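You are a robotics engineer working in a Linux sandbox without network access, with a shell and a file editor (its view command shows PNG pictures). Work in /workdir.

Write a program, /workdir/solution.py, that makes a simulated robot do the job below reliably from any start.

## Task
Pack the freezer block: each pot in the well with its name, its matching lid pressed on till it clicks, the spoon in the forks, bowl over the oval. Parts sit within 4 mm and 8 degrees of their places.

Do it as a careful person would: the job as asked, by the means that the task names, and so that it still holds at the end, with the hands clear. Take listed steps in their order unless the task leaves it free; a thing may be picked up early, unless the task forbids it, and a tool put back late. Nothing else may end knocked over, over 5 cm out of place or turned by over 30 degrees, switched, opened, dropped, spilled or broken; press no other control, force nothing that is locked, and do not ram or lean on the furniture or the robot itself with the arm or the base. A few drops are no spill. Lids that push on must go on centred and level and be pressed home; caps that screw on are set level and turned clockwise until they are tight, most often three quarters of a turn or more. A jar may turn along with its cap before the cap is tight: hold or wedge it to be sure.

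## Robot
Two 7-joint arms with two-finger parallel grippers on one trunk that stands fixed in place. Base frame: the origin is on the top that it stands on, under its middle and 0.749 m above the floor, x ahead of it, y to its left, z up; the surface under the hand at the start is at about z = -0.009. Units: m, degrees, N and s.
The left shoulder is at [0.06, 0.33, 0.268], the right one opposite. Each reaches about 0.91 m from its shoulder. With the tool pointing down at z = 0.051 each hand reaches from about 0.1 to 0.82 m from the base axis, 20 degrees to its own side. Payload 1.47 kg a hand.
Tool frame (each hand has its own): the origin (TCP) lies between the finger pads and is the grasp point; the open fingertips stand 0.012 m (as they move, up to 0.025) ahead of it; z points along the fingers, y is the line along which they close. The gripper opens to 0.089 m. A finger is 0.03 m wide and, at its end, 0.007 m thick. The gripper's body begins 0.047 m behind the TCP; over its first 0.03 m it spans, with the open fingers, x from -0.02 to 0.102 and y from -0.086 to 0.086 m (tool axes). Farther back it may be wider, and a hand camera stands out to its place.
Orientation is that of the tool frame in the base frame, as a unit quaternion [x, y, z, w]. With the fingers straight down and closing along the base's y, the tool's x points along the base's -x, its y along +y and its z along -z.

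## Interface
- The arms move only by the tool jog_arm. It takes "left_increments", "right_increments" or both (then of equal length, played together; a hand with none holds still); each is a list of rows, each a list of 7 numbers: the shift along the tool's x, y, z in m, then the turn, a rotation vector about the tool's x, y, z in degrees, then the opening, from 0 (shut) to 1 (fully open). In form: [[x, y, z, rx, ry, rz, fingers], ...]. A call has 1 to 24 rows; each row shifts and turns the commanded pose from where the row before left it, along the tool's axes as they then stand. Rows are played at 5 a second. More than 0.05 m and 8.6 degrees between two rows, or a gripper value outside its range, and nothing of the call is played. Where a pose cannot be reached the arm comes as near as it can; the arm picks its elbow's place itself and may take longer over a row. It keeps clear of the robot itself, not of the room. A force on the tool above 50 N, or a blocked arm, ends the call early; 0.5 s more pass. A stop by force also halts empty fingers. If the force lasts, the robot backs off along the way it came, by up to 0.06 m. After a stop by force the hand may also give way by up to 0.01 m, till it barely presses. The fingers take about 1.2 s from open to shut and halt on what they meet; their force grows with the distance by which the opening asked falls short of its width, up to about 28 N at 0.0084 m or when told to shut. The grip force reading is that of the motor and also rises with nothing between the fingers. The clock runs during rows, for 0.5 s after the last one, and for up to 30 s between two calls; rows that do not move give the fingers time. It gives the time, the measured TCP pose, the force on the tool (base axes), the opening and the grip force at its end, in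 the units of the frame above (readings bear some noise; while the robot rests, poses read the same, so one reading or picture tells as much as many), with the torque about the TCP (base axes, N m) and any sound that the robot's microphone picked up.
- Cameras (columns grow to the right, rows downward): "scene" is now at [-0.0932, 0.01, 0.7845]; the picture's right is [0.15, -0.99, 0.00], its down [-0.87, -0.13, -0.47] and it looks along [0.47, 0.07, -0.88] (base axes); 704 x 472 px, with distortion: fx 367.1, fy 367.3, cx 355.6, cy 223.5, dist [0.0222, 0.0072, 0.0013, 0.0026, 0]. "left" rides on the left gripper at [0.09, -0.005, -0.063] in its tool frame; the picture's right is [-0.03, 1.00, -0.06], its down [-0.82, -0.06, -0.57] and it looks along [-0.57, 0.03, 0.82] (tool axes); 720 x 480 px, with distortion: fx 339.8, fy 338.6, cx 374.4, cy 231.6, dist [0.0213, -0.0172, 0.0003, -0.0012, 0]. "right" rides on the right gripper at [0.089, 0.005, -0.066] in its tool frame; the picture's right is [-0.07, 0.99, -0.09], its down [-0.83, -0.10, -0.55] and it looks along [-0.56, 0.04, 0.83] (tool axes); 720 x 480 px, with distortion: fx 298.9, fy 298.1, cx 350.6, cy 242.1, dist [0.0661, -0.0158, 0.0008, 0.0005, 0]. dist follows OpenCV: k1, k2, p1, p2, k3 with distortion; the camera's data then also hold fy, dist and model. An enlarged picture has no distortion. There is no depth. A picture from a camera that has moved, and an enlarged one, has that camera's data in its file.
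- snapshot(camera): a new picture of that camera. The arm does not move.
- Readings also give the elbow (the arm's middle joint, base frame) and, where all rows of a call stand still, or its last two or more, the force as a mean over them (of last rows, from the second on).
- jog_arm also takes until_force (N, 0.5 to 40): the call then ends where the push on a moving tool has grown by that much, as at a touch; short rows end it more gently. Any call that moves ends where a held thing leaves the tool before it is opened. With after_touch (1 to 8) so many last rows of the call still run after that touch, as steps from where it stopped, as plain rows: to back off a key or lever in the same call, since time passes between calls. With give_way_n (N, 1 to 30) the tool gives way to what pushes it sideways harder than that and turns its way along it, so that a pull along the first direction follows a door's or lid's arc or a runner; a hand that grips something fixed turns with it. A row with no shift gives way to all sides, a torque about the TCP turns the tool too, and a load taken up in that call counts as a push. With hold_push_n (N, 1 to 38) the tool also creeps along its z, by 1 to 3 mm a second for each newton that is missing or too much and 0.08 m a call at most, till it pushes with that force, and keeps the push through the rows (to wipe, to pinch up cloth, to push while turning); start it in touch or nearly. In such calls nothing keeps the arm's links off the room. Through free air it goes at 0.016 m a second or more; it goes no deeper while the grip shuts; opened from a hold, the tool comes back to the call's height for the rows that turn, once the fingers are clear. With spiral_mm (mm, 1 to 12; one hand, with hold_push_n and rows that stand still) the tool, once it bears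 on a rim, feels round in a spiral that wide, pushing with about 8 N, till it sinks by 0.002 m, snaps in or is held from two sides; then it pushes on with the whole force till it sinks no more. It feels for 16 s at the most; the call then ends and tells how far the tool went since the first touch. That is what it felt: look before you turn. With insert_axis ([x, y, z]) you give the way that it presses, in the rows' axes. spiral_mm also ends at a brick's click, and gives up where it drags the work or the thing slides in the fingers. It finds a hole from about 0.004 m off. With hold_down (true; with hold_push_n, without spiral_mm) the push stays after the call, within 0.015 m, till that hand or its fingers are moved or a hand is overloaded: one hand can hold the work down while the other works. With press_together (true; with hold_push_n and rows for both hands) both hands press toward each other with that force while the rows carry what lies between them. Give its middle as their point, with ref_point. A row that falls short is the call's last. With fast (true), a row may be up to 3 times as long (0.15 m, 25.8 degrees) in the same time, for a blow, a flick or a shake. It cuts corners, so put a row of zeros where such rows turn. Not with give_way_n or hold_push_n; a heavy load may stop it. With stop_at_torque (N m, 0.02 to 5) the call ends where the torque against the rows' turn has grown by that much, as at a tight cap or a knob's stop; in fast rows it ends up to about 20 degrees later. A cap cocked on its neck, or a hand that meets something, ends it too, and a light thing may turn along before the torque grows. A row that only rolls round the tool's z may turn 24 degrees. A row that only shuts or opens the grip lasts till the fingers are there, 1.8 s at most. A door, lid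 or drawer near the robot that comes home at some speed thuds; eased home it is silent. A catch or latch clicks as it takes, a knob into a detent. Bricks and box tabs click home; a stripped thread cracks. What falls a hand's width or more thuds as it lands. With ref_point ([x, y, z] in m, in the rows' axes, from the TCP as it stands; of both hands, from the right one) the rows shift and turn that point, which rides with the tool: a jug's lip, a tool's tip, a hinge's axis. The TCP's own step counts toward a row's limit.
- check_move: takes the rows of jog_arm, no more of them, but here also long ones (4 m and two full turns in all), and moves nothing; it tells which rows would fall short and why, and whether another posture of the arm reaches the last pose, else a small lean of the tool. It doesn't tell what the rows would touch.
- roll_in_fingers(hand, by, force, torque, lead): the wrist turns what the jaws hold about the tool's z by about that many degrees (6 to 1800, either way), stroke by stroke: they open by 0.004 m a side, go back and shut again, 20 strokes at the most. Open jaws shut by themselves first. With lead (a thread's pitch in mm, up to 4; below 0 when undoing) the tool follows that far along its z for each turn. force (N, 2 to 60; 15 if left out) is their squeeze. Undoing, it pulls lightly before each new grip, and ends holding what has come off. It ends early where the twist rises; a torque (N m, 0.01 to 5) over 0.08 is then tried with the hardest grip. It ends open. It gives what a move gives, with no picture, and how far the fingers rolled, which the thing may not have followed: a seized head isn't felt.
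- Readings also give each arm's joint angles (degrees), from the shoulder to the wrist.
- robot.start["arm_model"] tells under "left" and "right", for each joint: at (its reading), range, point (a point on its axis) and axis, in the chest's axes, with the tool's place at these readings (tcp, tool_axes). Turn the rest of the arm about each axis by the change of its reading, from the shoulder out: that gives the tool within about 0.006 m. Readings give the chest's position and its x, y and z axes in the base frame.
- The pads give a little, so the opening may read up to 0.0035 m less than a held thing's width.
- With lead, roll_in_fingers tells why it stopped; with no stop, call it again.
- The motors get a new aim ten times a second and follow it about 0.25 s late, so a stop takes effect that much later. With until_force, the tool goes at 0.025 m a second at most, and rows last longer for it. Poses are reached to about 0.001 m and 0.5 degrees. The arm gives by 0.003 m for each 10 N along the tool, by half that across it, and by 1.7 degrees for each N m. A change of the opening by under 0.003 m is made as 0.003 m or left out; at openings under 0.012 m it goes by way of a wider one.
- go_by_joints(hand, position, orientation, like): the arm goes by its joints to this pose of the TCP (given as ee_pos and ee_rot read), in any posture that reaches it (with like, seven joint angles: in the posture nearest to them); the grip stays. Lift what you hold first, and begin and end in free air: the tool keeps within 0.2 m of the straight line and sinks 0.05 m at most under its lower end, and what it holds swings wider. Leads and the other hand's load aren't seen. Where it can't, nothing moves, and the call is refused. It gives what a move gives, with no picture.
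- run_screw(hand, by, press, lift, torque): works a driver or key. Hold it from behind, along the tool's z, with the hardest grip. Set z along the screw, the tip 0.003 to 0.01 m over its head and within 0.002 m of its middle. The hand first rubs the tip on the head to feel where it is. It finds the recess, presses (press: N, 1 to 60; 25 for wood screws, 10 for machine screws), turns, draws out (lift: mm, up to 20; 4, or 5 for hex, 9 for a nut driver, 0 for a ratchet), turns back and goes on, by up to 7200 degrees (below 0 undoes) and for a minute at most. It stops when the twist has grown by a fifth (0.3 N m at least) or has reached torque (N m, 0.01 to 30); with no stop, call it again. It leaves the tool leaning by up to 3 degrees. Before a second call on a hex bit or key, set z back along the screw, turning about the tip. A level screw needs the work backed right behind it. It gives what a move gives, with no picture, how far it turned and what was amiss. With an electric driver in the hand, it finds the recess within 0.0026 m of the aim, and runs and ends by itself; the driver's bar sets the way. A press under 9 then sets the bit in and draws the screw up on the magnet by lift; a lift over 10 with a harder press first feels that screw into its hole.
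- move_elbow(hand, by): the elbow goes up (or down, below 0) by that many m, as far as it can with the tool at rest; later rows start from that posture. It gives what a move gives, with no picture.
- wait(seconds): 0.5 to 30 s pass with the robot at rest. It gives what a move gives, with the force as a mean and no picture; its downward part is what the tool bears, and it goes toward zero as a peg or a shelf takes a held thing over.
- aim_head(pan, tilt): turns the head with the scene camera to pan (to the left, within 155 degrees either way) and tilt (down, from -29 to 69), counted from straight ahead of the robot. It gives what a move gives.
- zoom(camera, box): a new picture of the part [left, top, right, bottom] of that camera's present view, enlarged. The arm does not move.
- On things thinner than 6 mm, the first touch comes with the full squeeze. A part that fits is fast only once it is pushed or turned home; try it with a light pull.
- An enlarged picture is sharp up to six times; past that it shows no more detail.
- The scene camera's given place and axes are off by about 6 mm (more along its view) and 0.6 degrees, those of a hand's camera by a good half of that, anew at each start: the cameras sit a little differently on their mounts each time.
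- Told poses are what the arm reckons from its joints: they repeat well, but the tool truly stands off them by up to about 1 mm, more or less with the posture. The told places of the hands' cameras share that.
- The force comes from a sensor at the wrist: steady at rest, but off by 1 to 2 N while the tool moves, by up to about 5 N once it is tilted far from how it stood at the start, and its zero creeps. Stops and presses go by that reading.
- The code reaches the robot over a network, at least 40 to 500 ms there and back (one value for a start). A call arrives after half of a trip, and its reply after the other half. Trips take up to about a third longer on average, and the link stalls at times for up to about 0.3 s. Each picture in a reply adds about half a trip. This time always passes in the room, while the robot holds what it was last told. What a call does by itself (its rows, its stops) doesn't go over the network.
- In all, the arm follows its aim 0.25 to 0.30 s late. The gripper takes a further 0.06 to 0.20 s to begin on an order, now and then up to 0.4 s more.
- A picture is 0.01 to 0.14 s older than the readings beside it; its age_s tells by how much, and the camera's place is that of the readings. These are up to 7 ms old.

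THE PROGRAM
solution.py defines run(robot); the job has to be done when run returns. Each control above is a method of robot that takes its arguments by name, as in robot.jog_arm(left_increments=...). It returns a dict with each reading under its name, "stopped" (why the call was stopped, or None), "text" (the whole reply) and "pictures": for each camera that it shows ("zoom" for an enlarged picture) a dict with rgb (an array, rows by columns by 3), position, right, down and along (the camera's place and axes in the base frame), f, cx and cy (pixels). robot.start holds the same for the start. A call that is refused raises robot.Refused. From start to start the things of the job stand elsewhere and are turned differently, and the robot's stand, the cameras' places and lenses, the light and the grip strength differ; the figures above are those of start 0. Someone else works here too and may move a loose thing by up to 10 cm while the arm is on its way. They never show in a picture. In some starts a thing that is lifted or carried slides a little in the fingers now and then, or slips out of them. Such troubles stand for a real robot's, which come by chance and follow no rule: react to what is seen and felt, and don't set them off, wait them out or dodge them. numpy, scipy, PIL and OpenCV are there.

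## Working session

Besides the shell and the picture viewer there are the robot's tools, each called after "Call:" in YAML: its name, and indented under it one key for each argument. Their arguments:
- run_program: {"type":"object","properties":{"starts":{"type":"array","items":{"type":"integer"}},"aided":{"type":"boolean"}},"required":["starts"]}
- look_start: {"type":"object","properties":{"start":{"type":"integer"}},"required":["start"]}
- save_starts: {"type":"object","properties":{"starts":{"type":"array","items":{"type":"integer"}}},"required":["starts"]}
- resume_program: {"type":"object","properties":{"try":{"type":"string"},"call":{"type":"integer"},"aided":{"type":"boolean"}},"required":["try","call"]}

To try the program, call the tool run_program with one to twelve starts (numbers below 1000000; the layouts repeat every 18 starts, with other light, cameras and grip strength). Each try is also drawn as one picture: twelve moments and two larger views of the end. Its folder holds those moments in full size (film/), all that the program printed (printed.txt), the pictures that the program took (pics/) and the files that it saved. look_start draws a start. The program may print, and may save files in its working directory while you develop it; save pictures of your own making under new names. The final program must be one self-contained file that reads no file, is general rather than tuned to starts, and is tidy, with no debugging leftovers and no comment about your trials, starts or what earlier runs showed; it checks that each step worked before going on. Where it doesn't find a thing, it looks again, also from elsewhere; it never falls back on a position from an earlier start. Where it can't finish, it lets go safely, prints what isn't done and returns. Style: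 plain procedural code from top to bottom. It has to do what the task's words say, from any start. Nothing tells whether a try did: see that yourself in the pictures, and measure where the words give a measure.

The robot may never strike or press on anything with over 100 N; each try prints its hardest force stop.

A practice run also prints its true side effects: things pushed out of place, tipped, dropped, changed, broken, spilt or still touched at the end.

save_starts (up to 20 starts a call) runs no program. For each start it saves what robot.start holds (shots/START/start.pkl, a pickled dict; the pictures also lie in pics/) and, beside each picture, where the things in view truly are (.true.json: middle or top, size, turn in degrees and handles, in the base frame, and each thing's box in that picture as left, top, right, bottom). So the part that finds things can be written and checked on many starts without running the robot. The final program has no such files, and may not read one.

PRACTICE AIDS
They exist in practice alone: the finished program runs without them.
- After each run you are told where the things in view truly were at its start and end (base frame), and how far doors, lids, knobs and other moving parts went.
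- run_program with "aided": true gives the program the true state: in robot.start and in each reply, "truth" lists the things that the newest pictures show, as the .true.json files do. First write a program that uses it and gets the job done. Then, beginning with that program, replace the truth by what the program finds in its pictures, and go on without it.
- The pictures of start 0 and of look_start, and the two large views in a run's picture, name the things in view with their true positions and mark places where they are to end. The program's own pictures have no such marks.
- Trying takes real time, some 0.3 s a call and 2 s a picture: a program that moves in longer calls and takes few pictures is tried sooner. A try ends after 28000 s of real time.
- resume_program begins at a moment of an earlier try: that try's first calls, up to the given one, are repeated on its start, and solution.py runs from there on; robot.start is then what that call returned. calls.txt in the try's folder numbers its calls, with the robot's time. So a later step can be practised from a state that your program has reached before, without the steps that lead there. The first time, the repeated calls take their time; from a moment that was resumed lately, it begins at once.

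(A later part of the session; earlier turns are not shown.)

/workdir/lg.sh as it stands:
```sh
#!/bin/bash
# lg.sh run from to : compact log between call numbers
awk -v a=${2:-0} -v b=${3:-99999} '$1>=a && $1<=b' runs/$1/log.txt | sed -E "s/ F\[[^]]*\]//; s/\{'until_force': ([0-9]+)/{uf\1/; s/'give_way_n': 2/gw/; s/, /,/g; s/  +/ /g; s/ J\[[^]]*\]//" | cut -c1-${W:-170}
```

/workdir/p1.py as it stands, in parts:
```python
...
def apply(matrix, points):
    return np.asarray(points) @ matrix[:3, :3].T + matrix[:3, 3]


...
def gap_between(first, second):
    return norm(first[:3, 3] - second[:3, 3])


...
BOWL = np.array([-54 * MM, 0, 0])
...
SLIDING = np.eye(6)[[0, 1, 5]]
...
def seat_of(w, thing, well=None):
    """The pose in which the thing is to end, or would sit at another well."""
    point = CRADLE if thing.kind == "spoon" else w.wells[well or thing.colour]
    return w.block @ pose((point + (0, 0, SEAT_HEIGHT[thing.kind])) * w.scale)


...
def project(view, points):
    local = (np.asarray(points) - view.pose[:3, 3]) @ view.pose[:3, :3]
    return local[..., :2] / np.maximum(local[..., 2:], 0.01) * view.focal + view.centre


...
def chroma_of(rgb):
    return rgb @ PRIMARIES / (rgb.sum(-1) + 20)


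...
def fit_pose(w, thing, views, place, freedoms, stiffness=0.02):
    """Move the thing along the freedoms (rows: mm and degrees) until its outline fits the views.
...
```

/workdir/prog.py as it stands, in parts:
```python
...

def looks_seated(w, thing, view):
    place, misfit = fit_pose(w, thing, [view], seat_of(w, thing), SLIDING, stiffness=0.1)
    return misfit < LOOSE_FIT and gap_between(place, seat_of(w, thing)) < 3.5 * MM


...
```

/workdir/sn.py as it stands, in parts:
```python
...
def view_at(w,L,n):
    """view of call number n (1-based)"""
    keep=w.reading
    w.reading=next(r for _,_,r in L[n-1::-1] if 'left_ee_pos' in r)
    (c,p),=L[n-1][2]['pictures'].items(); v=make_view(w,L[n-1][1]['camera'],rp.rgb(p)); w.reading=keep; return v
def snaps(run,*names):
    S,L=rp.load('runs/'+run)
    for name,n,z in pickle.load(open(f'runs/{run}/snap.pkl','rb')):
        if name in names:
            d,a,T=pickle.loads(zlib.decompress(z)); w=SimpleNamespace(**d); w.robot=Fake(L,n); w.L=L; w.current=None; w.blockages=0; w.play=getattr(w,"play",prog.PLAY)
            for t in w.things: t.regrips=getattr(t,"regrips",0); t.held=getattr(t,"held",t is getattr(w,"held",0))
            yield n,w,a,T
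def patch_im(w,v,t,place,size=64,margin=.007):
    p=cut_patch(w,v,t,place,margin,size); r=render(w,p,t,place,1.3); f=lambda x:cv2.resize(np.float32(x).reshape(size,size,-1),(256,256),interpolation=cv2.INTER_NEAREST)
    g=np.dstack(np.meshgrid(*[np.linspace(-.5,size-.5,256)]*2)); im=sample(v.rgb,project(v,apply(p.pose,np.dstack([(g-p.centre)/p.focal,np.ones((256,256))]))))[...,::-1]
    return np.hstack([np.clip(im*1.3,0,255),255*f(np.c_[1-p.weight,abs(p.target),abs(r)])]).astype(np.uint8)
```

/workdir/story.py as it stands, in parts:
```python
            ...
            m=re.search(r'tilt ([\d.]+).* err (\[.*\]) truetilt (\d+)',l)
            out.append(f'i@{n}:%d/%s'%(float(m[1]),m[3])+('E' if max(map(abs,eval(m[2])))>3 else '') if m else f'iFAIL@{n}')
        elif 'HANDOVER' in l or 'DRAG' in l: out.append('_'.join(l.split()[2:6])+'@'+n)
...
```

Call:
run_program:
  starts: [16,40,42,46,48,49,50,51,52,53]

```text
start 16: the program ran to its end; ended at 616 s after 410 calls; force stops 0; side effects: none; picture: runs/031_start16/film.png
truly, at the start (base frame, m): freezer block middle [0.361, -0.074, 0.018], turned -86.0 degrees; carrot pot middle [0.585, 0.056, 0.022], turned 18.0 degrees; pea pot middle [0.206, 0.105, 0.022], turned -105.0 degrees; beetroot pot middle [0.319, 0.16, 0.022], turned 169.0 degrees; pumpkin pot middle [0.536, -0.045, 0.022], turned -17.0 degrees; tomato pot middle [0.216, -0.088, 0.022], turned 153.0 degrees; lentil pot middle [0.367, 0.313, 0.022], turned -60.0 degrees; weaning spoon middle [0.512, -0.442, 0.006], turned 74.0 degrees; orange pot lid middle [0.358, -0.527, 0.005], turned -179.0 degrees; green pot lid middle [0.179, -0.241, 0.005], turned -110.0 degrees; yellow pot lid middle [0.392, -0.364, 0.005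], turned -153.0 degrees; red pot lid middle [0.537, -0.116, 0.005], turned -70.0 degrees; brown pot lid middle [0.544, -0.23, 0.005], turned 174.0 degrees; desk calendar middle [0.637, 0.439, 0.059], turned -45.0 degrees
truly, at the end (base frame, m): freezer block middle [0.362, -0.074, 0.018], turned -86.0 degrees; carrot pot middle [0.419, 0.011, 0.03], turned -2.0 degrees; pea pot middle [0.425, -0.07, 0.03], turned -145.0 degrees; beetroot pot middle [0.431, -0.15, 0.03], turned 148.0 degrees; pumpkin pot middle [0.337, 0.005, 0.03], turned 5.0 degrees; tomato pot middle [0.343, -0.075, 0.03], turned 139.0 degrees; lentil pot middle [0.348, -0.156, 0.03], turned -111.0 degrees; weaning spoon middle [0.278, -0.08, 0.03], turned -86.0 degrees; orange pot lid middle [0.419, 0.011, 0.054], turned -54.0 degrees; green pot lid middle [0.425, -0.07, 0.054], turned -87.0 degrees; purple pot lid middle [0.431, -0.15, 0.054], turned 144.0 degrees; yellow pot lid middle [0.337, 0.005, 0.054], turned -90.0 degrees; red pot lid middle [0.343, -0.075, 0.054], turned -37.0 degrees; brown pot lid middle [0.348, -0.156, 0.054], turned -159.0 degrees
The freezer block is packed.
calls 410 cpu 49

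start 40: the program ran to its end; ended at 621 s after 412 calls; force stops 0; side effects: none; picture: runs/031_start40/film.png
truly, at the start (base frame, m): freezer block middle [0.219, 0.026, 0.012], turned -81.0 degrees; carrot pot middle [0.599, 0.12, 0.017], turned -132.0 degrees; pea pot middle [0.435, 0.384, 0.017], turned -1.0 degrees; beetroot pot middle [0.586, 0.275, 0.017], turned -36.0 degrees; pumpkin pot middle [0.231, 0.374, 0.017], turned -6.0 degrees; tomato pot middle [0.157, 0.249, 0.017], turned -44.0 degrees; lentil pot middle [0.306, 0.227, 0.017], turned 140.0 degrees; weaning spoon middle [0.321, -0.427, 0.0], turned -10.0 degrees; orange pot lid middle [0.487, -0.166, -0.001], turned -77.0 degrees; green pot lid middle [0.4, -0.172, -0.001], turned 141.0 degrees; purple pot lid middle [0.389, 0.256, -0.001], turned 45.0 degrees; yellow pot lid middle [0.25, -0.285, -0.001], turned -166.0 degrees; red pot lid middle [0.595, 0.009, -0.001], turned 45.0 degrees; brown pot lid middle [0.395, -0.038, -0.001], turned 115.0 degrees
truly, at the end (base frame, m): freezer block middle [0.218, 0.026, 0.012], turned -82.0 degrees; carrot pot middle [0.272, 0.122, 0.026], turned -156.0 degrees; pea pot middle [0.285, 0.036, 0.026], turned -66.0 degrees; beetroot pot middle [0.297, -0.05, 0.026], turned -83.0 degrees; pumpkin pot middle [0.184, 0.108, 0.026], turned -110.0 degrees; tomato pot middle [0.197, 0.024, 0.026], turned -35.0 degrees; lentil pot middle [0.209, -0.063, 0.026], turned 138.0 degrees; weaning spoon middle [0.128, 0.013, 0.026], turned -82.0 degrees; orange pot lid middle [0.272, 0.122, 0.051], turned -43.0 degrees; green pot lid middle [0.285, 0.036, 0.051], turned 134.0 degrees; purple pot lid middle [0.297, -0.05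, 0.051], turned 11.0 degrees; yellow pot lid middle [0.184, 0.108, 0.051], turned 141.0 degrees; red pot lid middle [0.197, 0.024, 0.051], turned 70.0 degrees; brown pot lid middle [0.209, -0.063, 0.051], turned 97.0 degrees
The freezer block is packed.
calls 412 cpu 56

start 42: the program ran to its end; ended at 760 s after 388 calls; force stops 0; side effects: none; picture: runs/031_start42/film.png
truly, at the start (base frame, m): freezer block middle [0.359, 0.05, 0.017], turned -95.0 degrees; carrot pot middle [0.303, 0.288, 0.021], turned -117.0 degrees; pea pot middle [0.166, 0.064, 0.021], turned 144.0 degrees; beetroot pot middle [0.515, 0.214, 0.021], turned -104.0 degrees; pumpkin pot middle [0.429, 0.313, 0.021], turned 35.0 degrees; tomato pot middle [0.144, 0.211, 0.021], turned -3.0 degrees; lentil pot middle [0.596, 0.269, 0.021], turned -171.0 degrees; weaning spoon middle [0.402, -0.271, 0.004], turned 76.0 degrees; orange pot lid middle [0.313, -0.22, 0.003], turned 132.0 degrees; green pot lid middle [0.514, 0.044, 0.003], turned 153.0 degrees; purple pot lid middle [0.499, -0.281, 0.003], turned -150.0 degrees; yellow pot lid middle [0.312, -0.128, 0.003], turned 46.0 degrees; red pot lid middle [0.192, -0.173, 0.003], turned -78.0 degrees; brown pot lid middle [0.531, -0.13, 0.003], turned -33.0 degrees
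truly, at the end (base frame, m): freezer block middle [0.354, 0.049, 0.017], turned -95.0 degrees; carrot pot middle [0.429, 0.128, 0.03], turned -135.0 degrees; pea pot middle [0.421, 0.044, 0.03], turned 112.0 degrees; beetroot pot middle [0.414, -0.041, 0.03], turned -150.0 degrees; pumpkin pot middle [0.341, 0.135, 0.03], turned -14.0 degrees; tomato pot middle [0.334, 0.05, 0.03], turned -26.0 degrees; lentil pot middle [0.326, -0.034, 0.03], turned 146.0 degrees; weaning spoon middle [0.266, 0.058, 0.03], turned -95.0 degrees; orange pot lid middle [0.429, 0.128, 0.055], turned 143.0 degrees; green pot lid middle [0.421, 0.044, 0.055], turned 175.0 degrees; purple pot lid middle [0.414, -0.041, 0.055], turned -92.0 degrees; yellow pot lid middle [0.341, 0.135, 0.055], turned 59.0 degrees; red pot lid middle [0.334, 0.05, 0.055], turned -52.0 degrees; brown pot lid middle [0.326, -0.034, 0.055], turned -11.0 degrees
The freezer block is packed.
calls 388 cpu 50

start 46: the program ran to its end; ended at 522 s after 353 calls; force stops 0; side effects: none; picture: runs/031_start46/film.png
truly, at the start (base frame, m): freezer block middle [0.237, -0.001, 0.017], turned 91.0 degrees; carrot pot middle [0.271, 0.295, 0.022], turned 2.0 degrees; pea pot middle [0.409, 0.158, 0.022], turned -58.0 degrees; beetroot pot middle [0.472, 0.059, 0.022], turned -78.0 degrees; pumpkin pot middle [0.2, 0.195, 0.022], turned -146.0 degrees; tomato pot middle [0.314, 0.188, 0.022], turned -55.0 degrees; lentil pot middle [0.388, 0.284, 0.022], turned -32.0 degrees; weaning spoon middle [0.389, -0.374, 0.005], turned 153.0 degrees; orange pot lid middle [0.51, -0.159, 0.004], turned 146.0 degrees; green pot lid middle [0.162, -0.228, 0.004], turned -102.0 degrees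; purple pot lid middle [0.276, -0.251, 0.004], turned -85.0 degrees; yellow pot lid middle [0.464, -0.235, 0.004], turned -130.0 degrees; red pot lid middle [0.399, -0.094, 0.004], turned -39.0 degrees; brown pot lid middle [0.482, -0.024, 0.004], turned 152.0 degrees; desk calendar middle [0.638, 0.536, 0.066], turned -121.0 degrees
truly, at the end (base frame, m): freezer block middle [0.238, -0.001, 0.017], turned 91.0 degrees; carrot pot middle [0.174, -0.087, 0.031], turned -57.0 degrees; pea pot middle [0.172, -0.003, 0.031], turned -37.0 degrees; beetroot pot middle [0.17, 0.082, 0.031], turned -45.0 degrees; pumpkin pot middle [0.261, -0.085, 0.031], turned -170.0 degrees; tomato pot middle [0.26, 0.001, 0.031], turned -66.0 degrees; lentil pot middle [0.257, 0.086, 0.031], turned -42.0 degrees; weaning spoon middle [0.326, 0.002, 0.031], turned 91.0 degrees; orange pot lid middle [0.174, -0.087, 0.055], turned 174.0 degrees; green pot lid middle [0.172, -0.003, 0.055], turned -98.0 degrees; purple pot lid middle [0.17, 0.082, 0.055], turned -94.0 degrees; yellow pot lid middle [0.261, -0.085, 0.055], turned -83.0 degrees; red pot lid middle [0.26, 0.001, 0.055], turned -9.0 degrees; brown pot lid middle [0.257, 0.086, 0.055], turned 168.0 degrees
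The freezer block is packed.
calls 353 cpu 43

start 48: the program ran to its end; ended at 633 s after 463 calls; force stops 0; side effects: none; picture: runs/031_start48/film.png
truly, at the start (base frame, m): freezer block middle [0.256, -0.019, 0.014], turned -91.0 degrees; carrot pot middle [0.219, 0.311, 0.019], turned 70.0 degrees; pea pot middle [0.013, 0.147, 0.019], turned -71.0 degrees; beetroot pot middle [0.337, 0.195, 0.019], turned -161.0 degrees; pumpkin pot middle [0.491, 0.323, 0.019], turned -91.0 degrees; tomato pot middle [0.449, 0.185, 0.019], turned -133.0 degrees; lentil pot middle [0.537, -0.056, 0.019], turned 92.0 degrees; weaning spoon middle [0.39, -0.478, 0.002], turned -128.0 degrees; orange pot lid middle [0.432, -0.28, 0.001], turned 118.0 degrees; green pot lid middle [0.328, -0.252, 0.001], turned 35.0 degrees; purple pot lid middle [0.201, -0.422, 0.001], turned 123.0 degrees; yellow pot lid middle [0.582, -0.254, 0.001], turned -77.0 degrees; red pot lid middle [0.227, -0.241, 0.001], turned -103.0 degrees; brown pot lid middle [0.455, -0.077, 0.001], turned -44.0 degrees
truly, at the end (base frame, m): freezer block middle [0.256, -0.019, 0.014], turned -91.0 degrees; carrot pot middle [0.322, 0.064, 0.027], turned 50.0 degrees; pea pot middle [0.321, -0.021, 0.027], turned -25.0 degrees; beetroot pot middle [0.32, -0.102, 0.027], turned -171.0 degrees; pumpkin pot middle [0.237, 0.064, 0.027], turned -140.0 degrees; tomato pot middle [0.236, -0.018, 0.027], turned -165.0 degrees; lentil pot middle [0.235, -0.103, 0.027], turned 74.0 degrees; weaning spoon middle [0.17, -0.017, 0.027], turned -91.0 degrees; orange pot lid middle [0.322, 0.064, 0.051], turned 159.0 degrees; green pot lid middle [0.321, -0.021, 0.051], turned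 56.0 degrees; purple pot lid middle [0.32, -0.102, 0.051], turned -165.0 degrees; yellow pot lid middle [0.237, 0.064, 0.051], turned -36.0 degrees; red pot lid middle [0.236, -0.018, 0.051], turned -42.0 degrees; brown pot lid middle [0.235, -0.103, 0.051], turned -57.0 degrees
The freezer block is packed.
calls 463 cpu 57

start 49: the program ran to its end; ended at 637 s after 418 calls; force stops 0; side effects: none; picture: runs/031_start49/film.png
truly, at the start (base frame, m): freezer block middle [0.286, -0.137, 0.015], turned 164.0 degrees; carrot pot middle [0.218, 0.07, 0.02], turned -5.0 degrees; pea pot middle [0.288, 0.046, 0.02], turned -77.0 degrees; beetroot pot middle [-0.002, 0.124, 0.02], turned -166.0 degrees; pumpkin pot middle [0.349, 0.233, 0.02], turned -22.0 degrees; tomato pot middle [0.244, 0.23, 0.02], turned 33.0 degrees; lentil pot middle [0.388, 0.085, 0.02], turned -133.0 degrees; weaning spoon middle [-0.053, -0.441, 0.004], turned 1.0 degrees; orange pot lid middle [-0.051, -0.234, 0.003], turned -76.0 degrees; green pot lid middle [0.324, -0.499, 0.003], turned 34.0 degrees; purple pot lid middle [0.04, -0.131, 0.003], turned 31.0 degrees; red pot lid middle [0.264, -0.352, 0.003], turned -146.0 degrees; brown pot lid middle [0.47, -0.406, 0.003], turned 14.0 degrees
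truly, at the end (base frame, m): freezer block middle [0.286, -0.139, 0.015], turned 164.0 degrees; carrot pot middle [0.346, -0.22, 0.028], turned -53.0 degrees; pea pot middle [0.27, -0.197, 0.028], turned -93.0 degrees; beetroot pot middle [0.194, -0.175, 0.028], turned -134.0 degrees; pumpkin pot middle [0.368, -0.142, 0.028], turned -55.0 degrees; tomato pot middle [0.292, -0.12, 0.028], turned 3.0 degrees; lentil pot middle [0.217, -0.097, 0.028], turned -151.0 degrees; weaning spoon middle [0.31, -0.059, 0.028], turned 163.0 degrees; orange pot lid middle [0.346, -0.22, 0.051], turned 162.0 degrees; green pot lid middle [0.27, -0.197, 0.051], turned 103.0 degrees; purple pot lid middle [0.194, -0.175, 0.051], turned 17.0 degrees; yellow pot lid middle [0.368, -0.142, 0.051], turned -147.0 degrees; red pot lid middle [0.292, -0.12, 0.051], turned -100.0 degrees; brown pot lid middle [0.217, -0.097, 0.051], turned 76.0 degrees
The freezer block is packed.
calls 418 cpu 41

start 50: the program ran to its end; ended at 531 s after 363 calls; force stops 0; side effects: none; picture: runs/031_start50/film.png
truly, at the start (base frame, m): freezer block middle [0.391, -0.058, 0.011], turned -75.0 degrees; carrot pot middle [0.155, 0.178, 0.016], turned 113.0 degrees; pea pot middle [0.449, 0.148, 0.016], turned 98.0 degrees; beetroot pot middle [0.259, 0.359, 0.016], turned 136.0 degrees; pumpkin pot middle [0.302, 0.145, 0.016], turned -116.0 degrees; tomato pot middle [0.599, 0.174, 0.016], turned 98.0 degrees; lentil pot middle [0.425, 0.211, 0.016], turned -30.0 degrees; weaning spoon middle [0.528, -0.445, 0.0], turned -80.0 degrees; orange pot lid middle [0.291, -0.266, -0.001], turned 6.0 degrees; green pot lid middle [0.613, -0.24, -0.001], turned -129.0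 degrees; purple pot lid middle [0.546, -0.029, -0.001], turned 10.0 degrees; yellow pot lid middle [0.183, -0.138, -0.001], turned -142.0 degrees; red pot lid middle [0.372, -0.504, -0.001], turned 175.0 degrees; brown pot lid middle [0.431, -0.307, -0.001], turned 113.0 degrees
truly, at the end (base frame, m): freezer block middle [0.384, -0.054, 0.011], turned -76.0 degrees; carrot pot middle [0.427, 0.04, 0.024], turned 101.0 degrees; pea pot middle [0.446, -0.038, 0.024], turned 86.0 degrees; beetroot pot middle [0.466, -0.117, 0.024], turned 74.0 degrees; pumpkin pot middle [0.345, 0.019, 0.024], turned -115.0 degrees; tomato pot middle [0.366, -0.059, 0.024], turned 107.0 degrees; lentil pot middle [0.385, -0.138, 0.024], turned -46.0 degrees; weaning spoon middle [0.302, -0.075, 0.024], turned -76.0 degrees; orange pot lid middle [0.427, 0.04, 0.048], turned 41.0 degrees; green pot lid middle [0.446, -0.038, 0.048], turned -103.0 degrees; purple pot lid middle [0.466, -0.117, 0.048], turned 40.0 degrees; yellow pot lid middle [0.345, 0.019, 0.048], turned -115.0 degrees; red pot lid middle [0.366, -0.059, 0.048], turned -114.0 degrees; brown pot lid middle [0.385, -0.138, 0.048], turned 143.0 degrees
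The freezer block is packed.
calls 362 cpu 42

start 51: the program ran to its end; ended at 630 s after 408 calls; force stops 0; side effects: none; picture: runs/031_start51/film.png
truly, at the start (base frame, m): freezer block middle [0.276, 0.13, 0.016], turned -179.0 degrees; carrot pot middle [0.482, 0.208, 0.02], turned -81.0 degrees; pea pot middle [0.083, 0.087, 0.02], turned -18.0 degrees; beetroot pot middle [0.511, 0.307, 0.02], turned 113.0 degrees; pumpkin pot middle [0.331, 0.393, 0.02], turned -11.0 degrees; lentil pot middle [0.429, -0.018, 0.02], turned -55.0 degrees; weaning spoon middle [0.388, -0.276, 0.005], turned 26.0 degrees; orange pot lid middle [0.431, -0.115, 0.004], turned -163.0 degrees; green pot lid middle [0.127, -0.026, 0.004], turned -101.0 degrees; purple pot lid middle [0.223, -0.36, 0.004], turned -127.0 degrees; yellow pot lid middle [0.283, -0.016, 0.004], turned -83.0 degrees; red pot lid middle [0.113, -0.227, 0.004], turned -118.0 degrees; brown pot lid middle [0.197, -0.267, 0.004], turned -31.0 degrees; desk calendar middle [0.556, 0.559, 0.068], turned -93.0 degrees
truly, at the end (base frame, m): freezer block middle [0.275, 0.126, 0.016], turned -180.0 degrees; carrot pot middle [0.352, 0.067, 0.028], turned -92.0 degrees; pea pot middle [0.276, 0.067, 0.028], turned -42.0 degrees; beetroot pot middle [0.2, 0.068, 0.028], turned 72.0 degrees; pumpkin pot middle [0.352, 0.145, 0.028], turned -55.0 degrees; tomato pot middle [0.276, 0.146, 0.028], turned 109.0 degrees; lentil pot middle [0.2, 0.144, 0.028], turned -23.0 degrees; weaning spoon middle [0.275, 0.206, 0.028], turned -180.0 degrees; orange pot lid middle [0.352, 0.067, 0.05], turned -159.0 degrees; green pot lid middle [0.276, 0.067, 0.05], turned -73.0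 degrees; purple pot lid middle [0.2, 0.068, 0.05], turned -89.0 degrees; yellow pot lid middle [0.352, 0.145, 0.05], turned -56.0 degrees; red pot lid middle [0.276, 0.146, 0.05], turned -114.0 degrees; brown pot lid middle [0.2, 0.144, 0.05], turned -86.0 degrees
The freezer block is packed.
calls 405 cpu 42

start 52: the program ran to its end; ended at 583 s after 358 calls; force stops 0; side effects: none; picture: runs/031_start52/film.png
truly, at the start (base frame, m): freezer block middle [0.361, -0.074, 0.018], turned -86.0 degrees; carrot pot middle [0.585, 0.056, 0.022], turned 18.0 degrees; pea pot middle [0.206, 0.106, 0.022], turned -105.0 degrees; beetroot pot middle [0.319, 0.16, 0.022], turned 169.0 degrees; pumpkin pot middle [0.536, -0.045, 0.022], turned -17.0 degrees; tomato pot middle [0.216, -0.088, 0.022], turned 153.0 degrees; lentil pot middle [0.367, 0.313, 0.022], turned -60.0 degrees; weaning spoon middle [0.512, -0.442, 0.006], turned 74.0 degrees; orange pot lid middle [0.358, -0.527, 0.005], turned -179.0 degrees; green pot lid middle [0.179, -0.241, 0.005], turned -110.0 degrees; yellow pot lid middle [0.392, -0.364, 0.005], turned -153.0 degrees; red pot lid middle [0.538, -0.116, 0.005], turned -70.0 degrees; brown pot lid middle [0.544, -0.23, 0.005], turned 174.0 degrees; desk calendar middle [0.637, 0.439, 0.059], turned -45.0 degrees
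truly, at the end (base frame, m): freezer block middle [0.362, -0.074, 0.018], turned -86.0 degrees; carrot pot middle [0.419, 0.011, 0.03], turned -3.0 degrees; pea pot middle [0.425, -0.07, 0.03], turned -140.0 degrees; beetroot pot middle [0.431, -0.15, 0.03], turned 142.0 degrees; pumpkin pot middle [0.337, 0.006, 0.03], turned 5.0 degrees; tomato pot middle [0.342, -0.075, 0.03], turned 144.0 degrees; lentil pot middle [0.348, -0.156, 0.03], turned -103.0 degrees; weaning spoon middle [0.278, -0.079, 0.03], turned -86.0 degrees; orange pot lid middle [0.419, 0.011, 0.054], turned -48.0 degrees; green pot lid middle [0.425, -0.07, 0.054], turned -93.0 degrees; purple pot lid middle [0.431, -0.15, 0.054], turned 158.0 degrees; yellow pot lid middle [0.337, 0.006, 0.054], turned -92.0 degrees; red pot lid middle [0.342, -0.075, 0.054], turned -36.0 degrees; brown pot lid middle [0.348, -0.156, 0.054], turned -150.0 degrees
The freezer block is packed.
calls 358 cpu 40

start 53: the program ran to its end; ended at 495 s after 346 calls; force stops 0; side effects: none; picture: runs/031_start53/film.png
truly, at the start (base frame, m): freezer block middle [0.384, 0.01, 0.011], turned -85.0 degrees; carrot pot middle [0.572, -0.05, 0.016], turned -115.0 degrees; pea pot middle [0.073, 0.229, 0.016], turned 156.0 degrees; beetroot pot middle [0.218, -0.084, 0.016], turned 154.0 degrees; pumpkin pot middle [0.318, 0.381, 0.016], turned 162.0 degrees; tomato pot middle [0.46, 0.271, 0.016], turned -4.0 degrees; lentil pot middle [0.23, 0.245, 0.016], turned -172.0 degrees; weaning spoon middle [0.399, -0.243, -0.001], turned 81.0 degrees; orange pot lid middle [0.295, -0.217, -0.002], turned -157.0 degrees; green pot lid middle [0.612, -0.134, -0.002], turned 99.0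 degrees; purple pot lid middle [0.388, -0.468, -0.002], turned -93.0 degrees; yellow pot lid middle [0.592, -0.23, -0.002], turned -156.0 degrees; red pot lid middle [0.14, 0.033, -0.002], turned 105.0 degrees; brown pot lid middle [0.139, -0.251, -0.002], turned -97.0 degrees
truly, at the end (base frame, m): freezer block middle [0.383, 0.01, 0.011], turned -85.0 degrees; carrot pot middle [0.443, 0.102, 0.025], turned -110.0 degrees; pea pot middle [0.45, 0.016, 0.025], turned -157.0 degrees; beetroot pot middle [0.457, -0.07, 0.025], turned 177.0 degrees; pumpkin pot middle [0.355, 0.095, 0.025], turned 106.0 degrees; tomato pot middle [0.361, 0.009, 0.025], turned -45.0 degrees; lentil pot middle [0.369, -0.079, 0.025], turned 155.0 degrees; weaning spoon middle [0.292, 0.003, 0.025], turned -85.0 degrees; orange pot lid middle [0.443, 0.102, 0.049], turned -143.0 degrees; green pot lid middle [0.45, 0.016, 0.049], turned 137.0 degrees; purple pot lid middle [0.457, -0.07, 0.049], turned -17.0 degrees; yellow pot lid middle [0.355, 0.095, 0.049], turned -110.0 degrees; red pot lid middle [0.361, 0.009, 0.049], turned 95.0 degrees; brown pot lid middle [0.369, -0.079, 0.049], turned -80.0 degrees
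The freezer block is packed.
calls 346 cpu 40
```

```bash
cd /workdir; python3 story.py $(ls runs | grep ^031) | cut -c1-300; for r in runs/031*; do echo $r $(grep -c "HEARD snap" $r/log.txt) $(grep HEARD $r/log.txt | grep -vc snap); done; grep -h "looks.*spoon" runs/031*/log.txt | awk '{print $4,$NF}' | tr '\n' ';'
```

```text
== 031_start16
PACKED beetroot pot | Pl0 SLIP iFAIL@178 Pl0
== 031_start40
PACKED tomato pot | Pr-20 pickF iFAIL@99 iFAIL@109 Pr0
PACKED spoon [128.0, | Pr0 iFAIL@388 Pr0
== 031_start42
PACKED beetroot lid | Pr0 SLIP iFAIL@264 t-13.1 Pr0 MOVED pickF t-0.2 Pr0
== 031_start46
PACKED lentil pot | Pl0 MOVED pickF Pl0
== 031_start48
PACKED tomato lid | Pl10 iFAIL@278 Pl-20 iFAIL@302 t-0.4 Pr0
== 031_start49
PACKED spoon [310.6, | Pr-27 DRIFT@404 DRIFT@405 DRIFT@408
== 031_start50
PACKED tomato pot | Pl0 MOVED pickF Pl0
PACKED carrot pot | REFUSED@107 SWING@107 Pr10
== 031_start51
PACKED pea pot | REFUSED@99 SWING@99 REFUSED@112 SWING@112 Pr0
PACKED tomato lid | REFUSED@250 SWING@250 Pr-27
== 031_start52
== 031_start53
runs/031_start16 6 0
runs/031_start40 6 0
runs/031_start42 6 0
runs/031_start46 6 0
runs/031_start48 6 0
runs/031_start49 6 0
runs/031_start50 6 0
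runs/031_start51 6 0
runs/031_start52 6 0
runs/031_start53 6 0
False 0.19;True 0.4;True 0.39;True 0.06;True 0.07;True 0.07;True 0.07;True 0.06;True 0.08;True 0.06;True 0.08;False 0.64;True 0.07;True 0.07;True 0.06;True 0.07;True 0.09;True 0.07;True 0.06;True 0.07;True 0.07;True 0.07;
```

View /workdir/runs/031_start49/film.png

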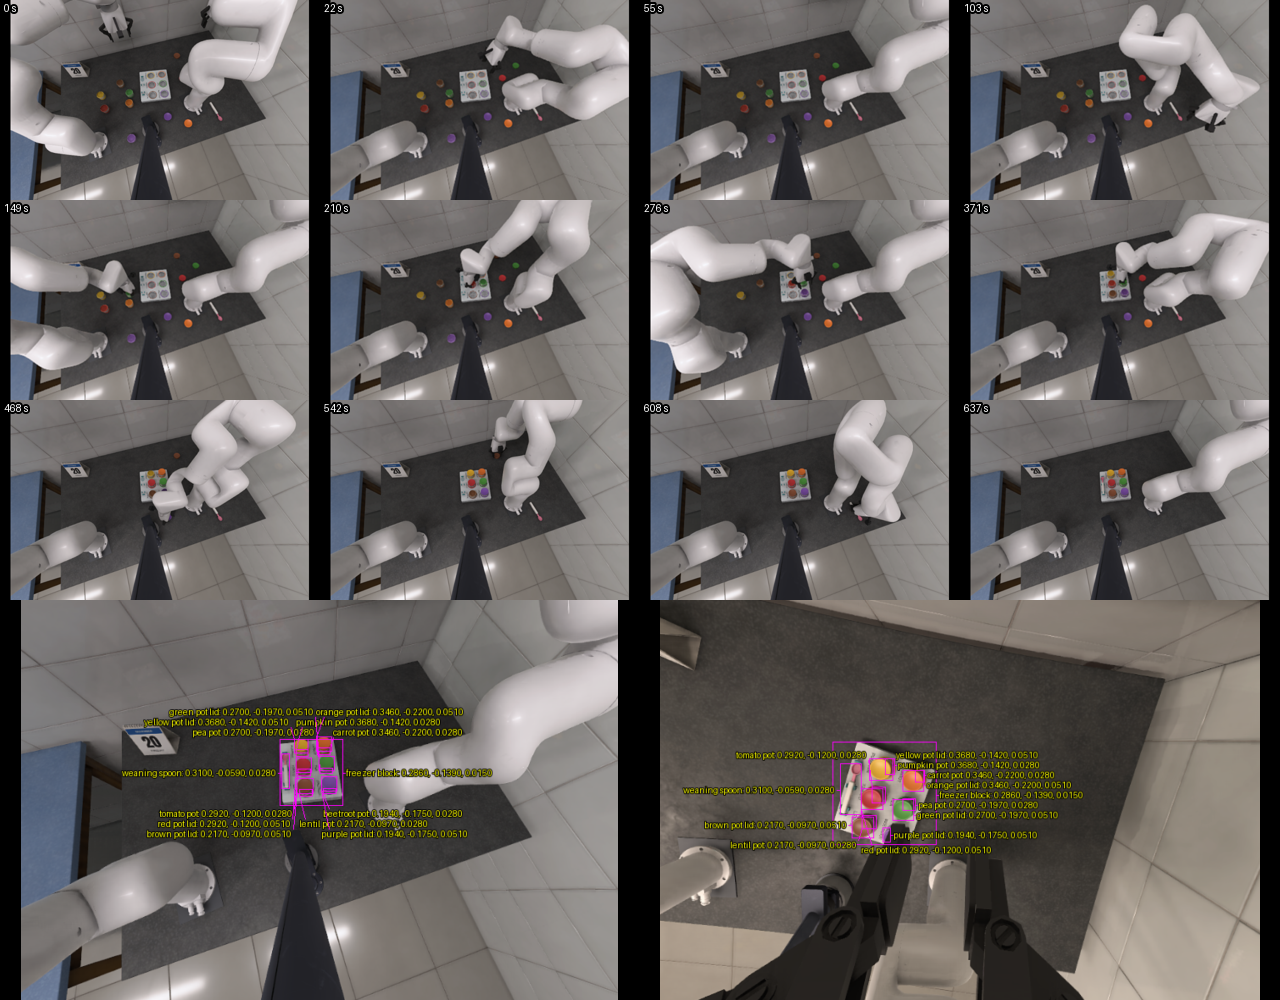

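```bash
cd /workdir && export OMP_NUM_THREADS=1 OPENBLAS_NUM_THREADS=1; sed -i "s/if m else f'iFAIL@{n}')/if m else (f'i@{n}' if 'INSPECT True' in l else f'iFAIL@{n}'))/" story.py; W=150 ./lg.sh 031_start48 250 303 | grep -v "block\|survey"; W=150 ./lg.sh 031_start40 365 389 | grep -v "block\|survey"; cat > t18.py <<'EOF'
from sn import *
import sys
ims=[]
for run in sys.argv[1:]:
  for n,w,a,T in snaps(run,'looks_seated'):
    t=a[0]
    if t.kind=='spoon':
        v=view_at(w,w.L,n); p,m=fit_pose(w,t,[v],seat_of(w,t),SLIDING,.1); print(run,n,v.camera,round(m,2),(p-seat_of(w,t))[:2,3]*1e3,round(abs(t.tint),2),round(np.angle(t.tint,deg=True)))
        v.rgb=v.rgb; im=patch_im(w,v,t,p,96); c=project(v,apply(seat_of(w,t),BOWL*w.scale)); r=int(.04*v.focal[0]/gap_between(v.pose,p))
        crop=cv2.getRectSubPix(np.uint8(v.rgb.clip(0,255)),(2*r,2*r),tuple(map(float,c))); im[:,:256]=cv2.resize(crop,(256,256))[...,::-1]; ims.append(im); print('  ',crop[r,r],np.round(chroma_of(np.float32(crop[r,r])),2))
ims=(ims+[ims[0]*0])[:len(ims)+len(ims)%2]
cv2.imwrite('o.png',np.vstack([np.hstack(ims[i:i+2]) for i in range(0,len(ims),2)]))
EOF
python3 t18.py 031_start16 031_start49
```

```text
278 354s INSPECT True tomato lid [227.7,-24.5,54.2] tilt 19.6 TUMBLED 0.41
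281 364s PLAN tomato lid ('left',[-76.11,0.41,0.07,-72.29,-0.0,-20.0,-0.0])
282 364s track tomato lid [227.5,-25.0,54.2] tilt 19.6 0.13
284 366s track tomato lid [227.8,-25.2,54.2] tilt 19.6 0.07
285 370s move True {uf6} left [230.9,-24.1,69.9] w66.9 off [0.5,-0.5,0.5]
286 372s pick True left [230.9,-24.1,69.8] w53.6
287 372s held [6.7,-0.0,11.6] change [-1.6,-0.7,-1.9] 2.6 tomato lid [228.9,-25.4,56.6] tilt 22.2 0.03
291 376s held [-0.5,-0.4,12.4] change [-7.2,-0.3,0.8] 2.3 tomato lid [304.9,212.2,20.2] tilt 2.2 0.01
292 378s move False {uf4} left [303.7,212.2,18.1] w52.8 off [0.3,-0.1,9.1]
302 391s INSPECT True tomato lid [303.1,212.5,1.3] tilt 0.0 TUMBLED 0.04
365 557s track spoon [318.6,-426.5,-0.8] tilt 0.0 0.08
366 560s move True {uf6} right [345.5,-431.1,22.2] w27.3 off [0.3,0.2,0.3]
367 562s pick True right [345.4,-431.1,22.2] w15.1
371 565s held [-27.3,0.2,22.9] change [0.0,-0.0,0.0] 0.0 spoon [316.3,-415.8,13.1] tilt 0.1 0.25
372 567s move False {uf4} right [320.6,-443.2,22.2] w15.1 off [0.5,-0.3,10.0]
388 586s INSPECT True spoon [317.0,-419.6,-0.8] tilt 0.0 TUMBLED 0.16
031_start16 404 right 0.19 [3.86 1.1 ] 0.2 -17
   [232 136 171] (0.14-0.05j)
031_start16 408 scene 0.4 [0.49 1.47] 0.2 -17
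   [236 152 188] (0.11-0.05j)
031_start16 410 scene 0.39 [0.77 1.31] 0.2 -17
   [237 159 196] (0.1-0.05j)
031_start49 411 right 0.64 [0.24 0.02] 0.16 -18
   [0 0 0] 0j
031_start49 416 scene 0.07 [0.2  0.33] 0.16 -18
   [197 111 136] (0.16-0.05j)
031_start49 418 scene 0.07 [0.17 0.34] 0.16 -18
   [197 110 137] (0.16-0.05j)
```

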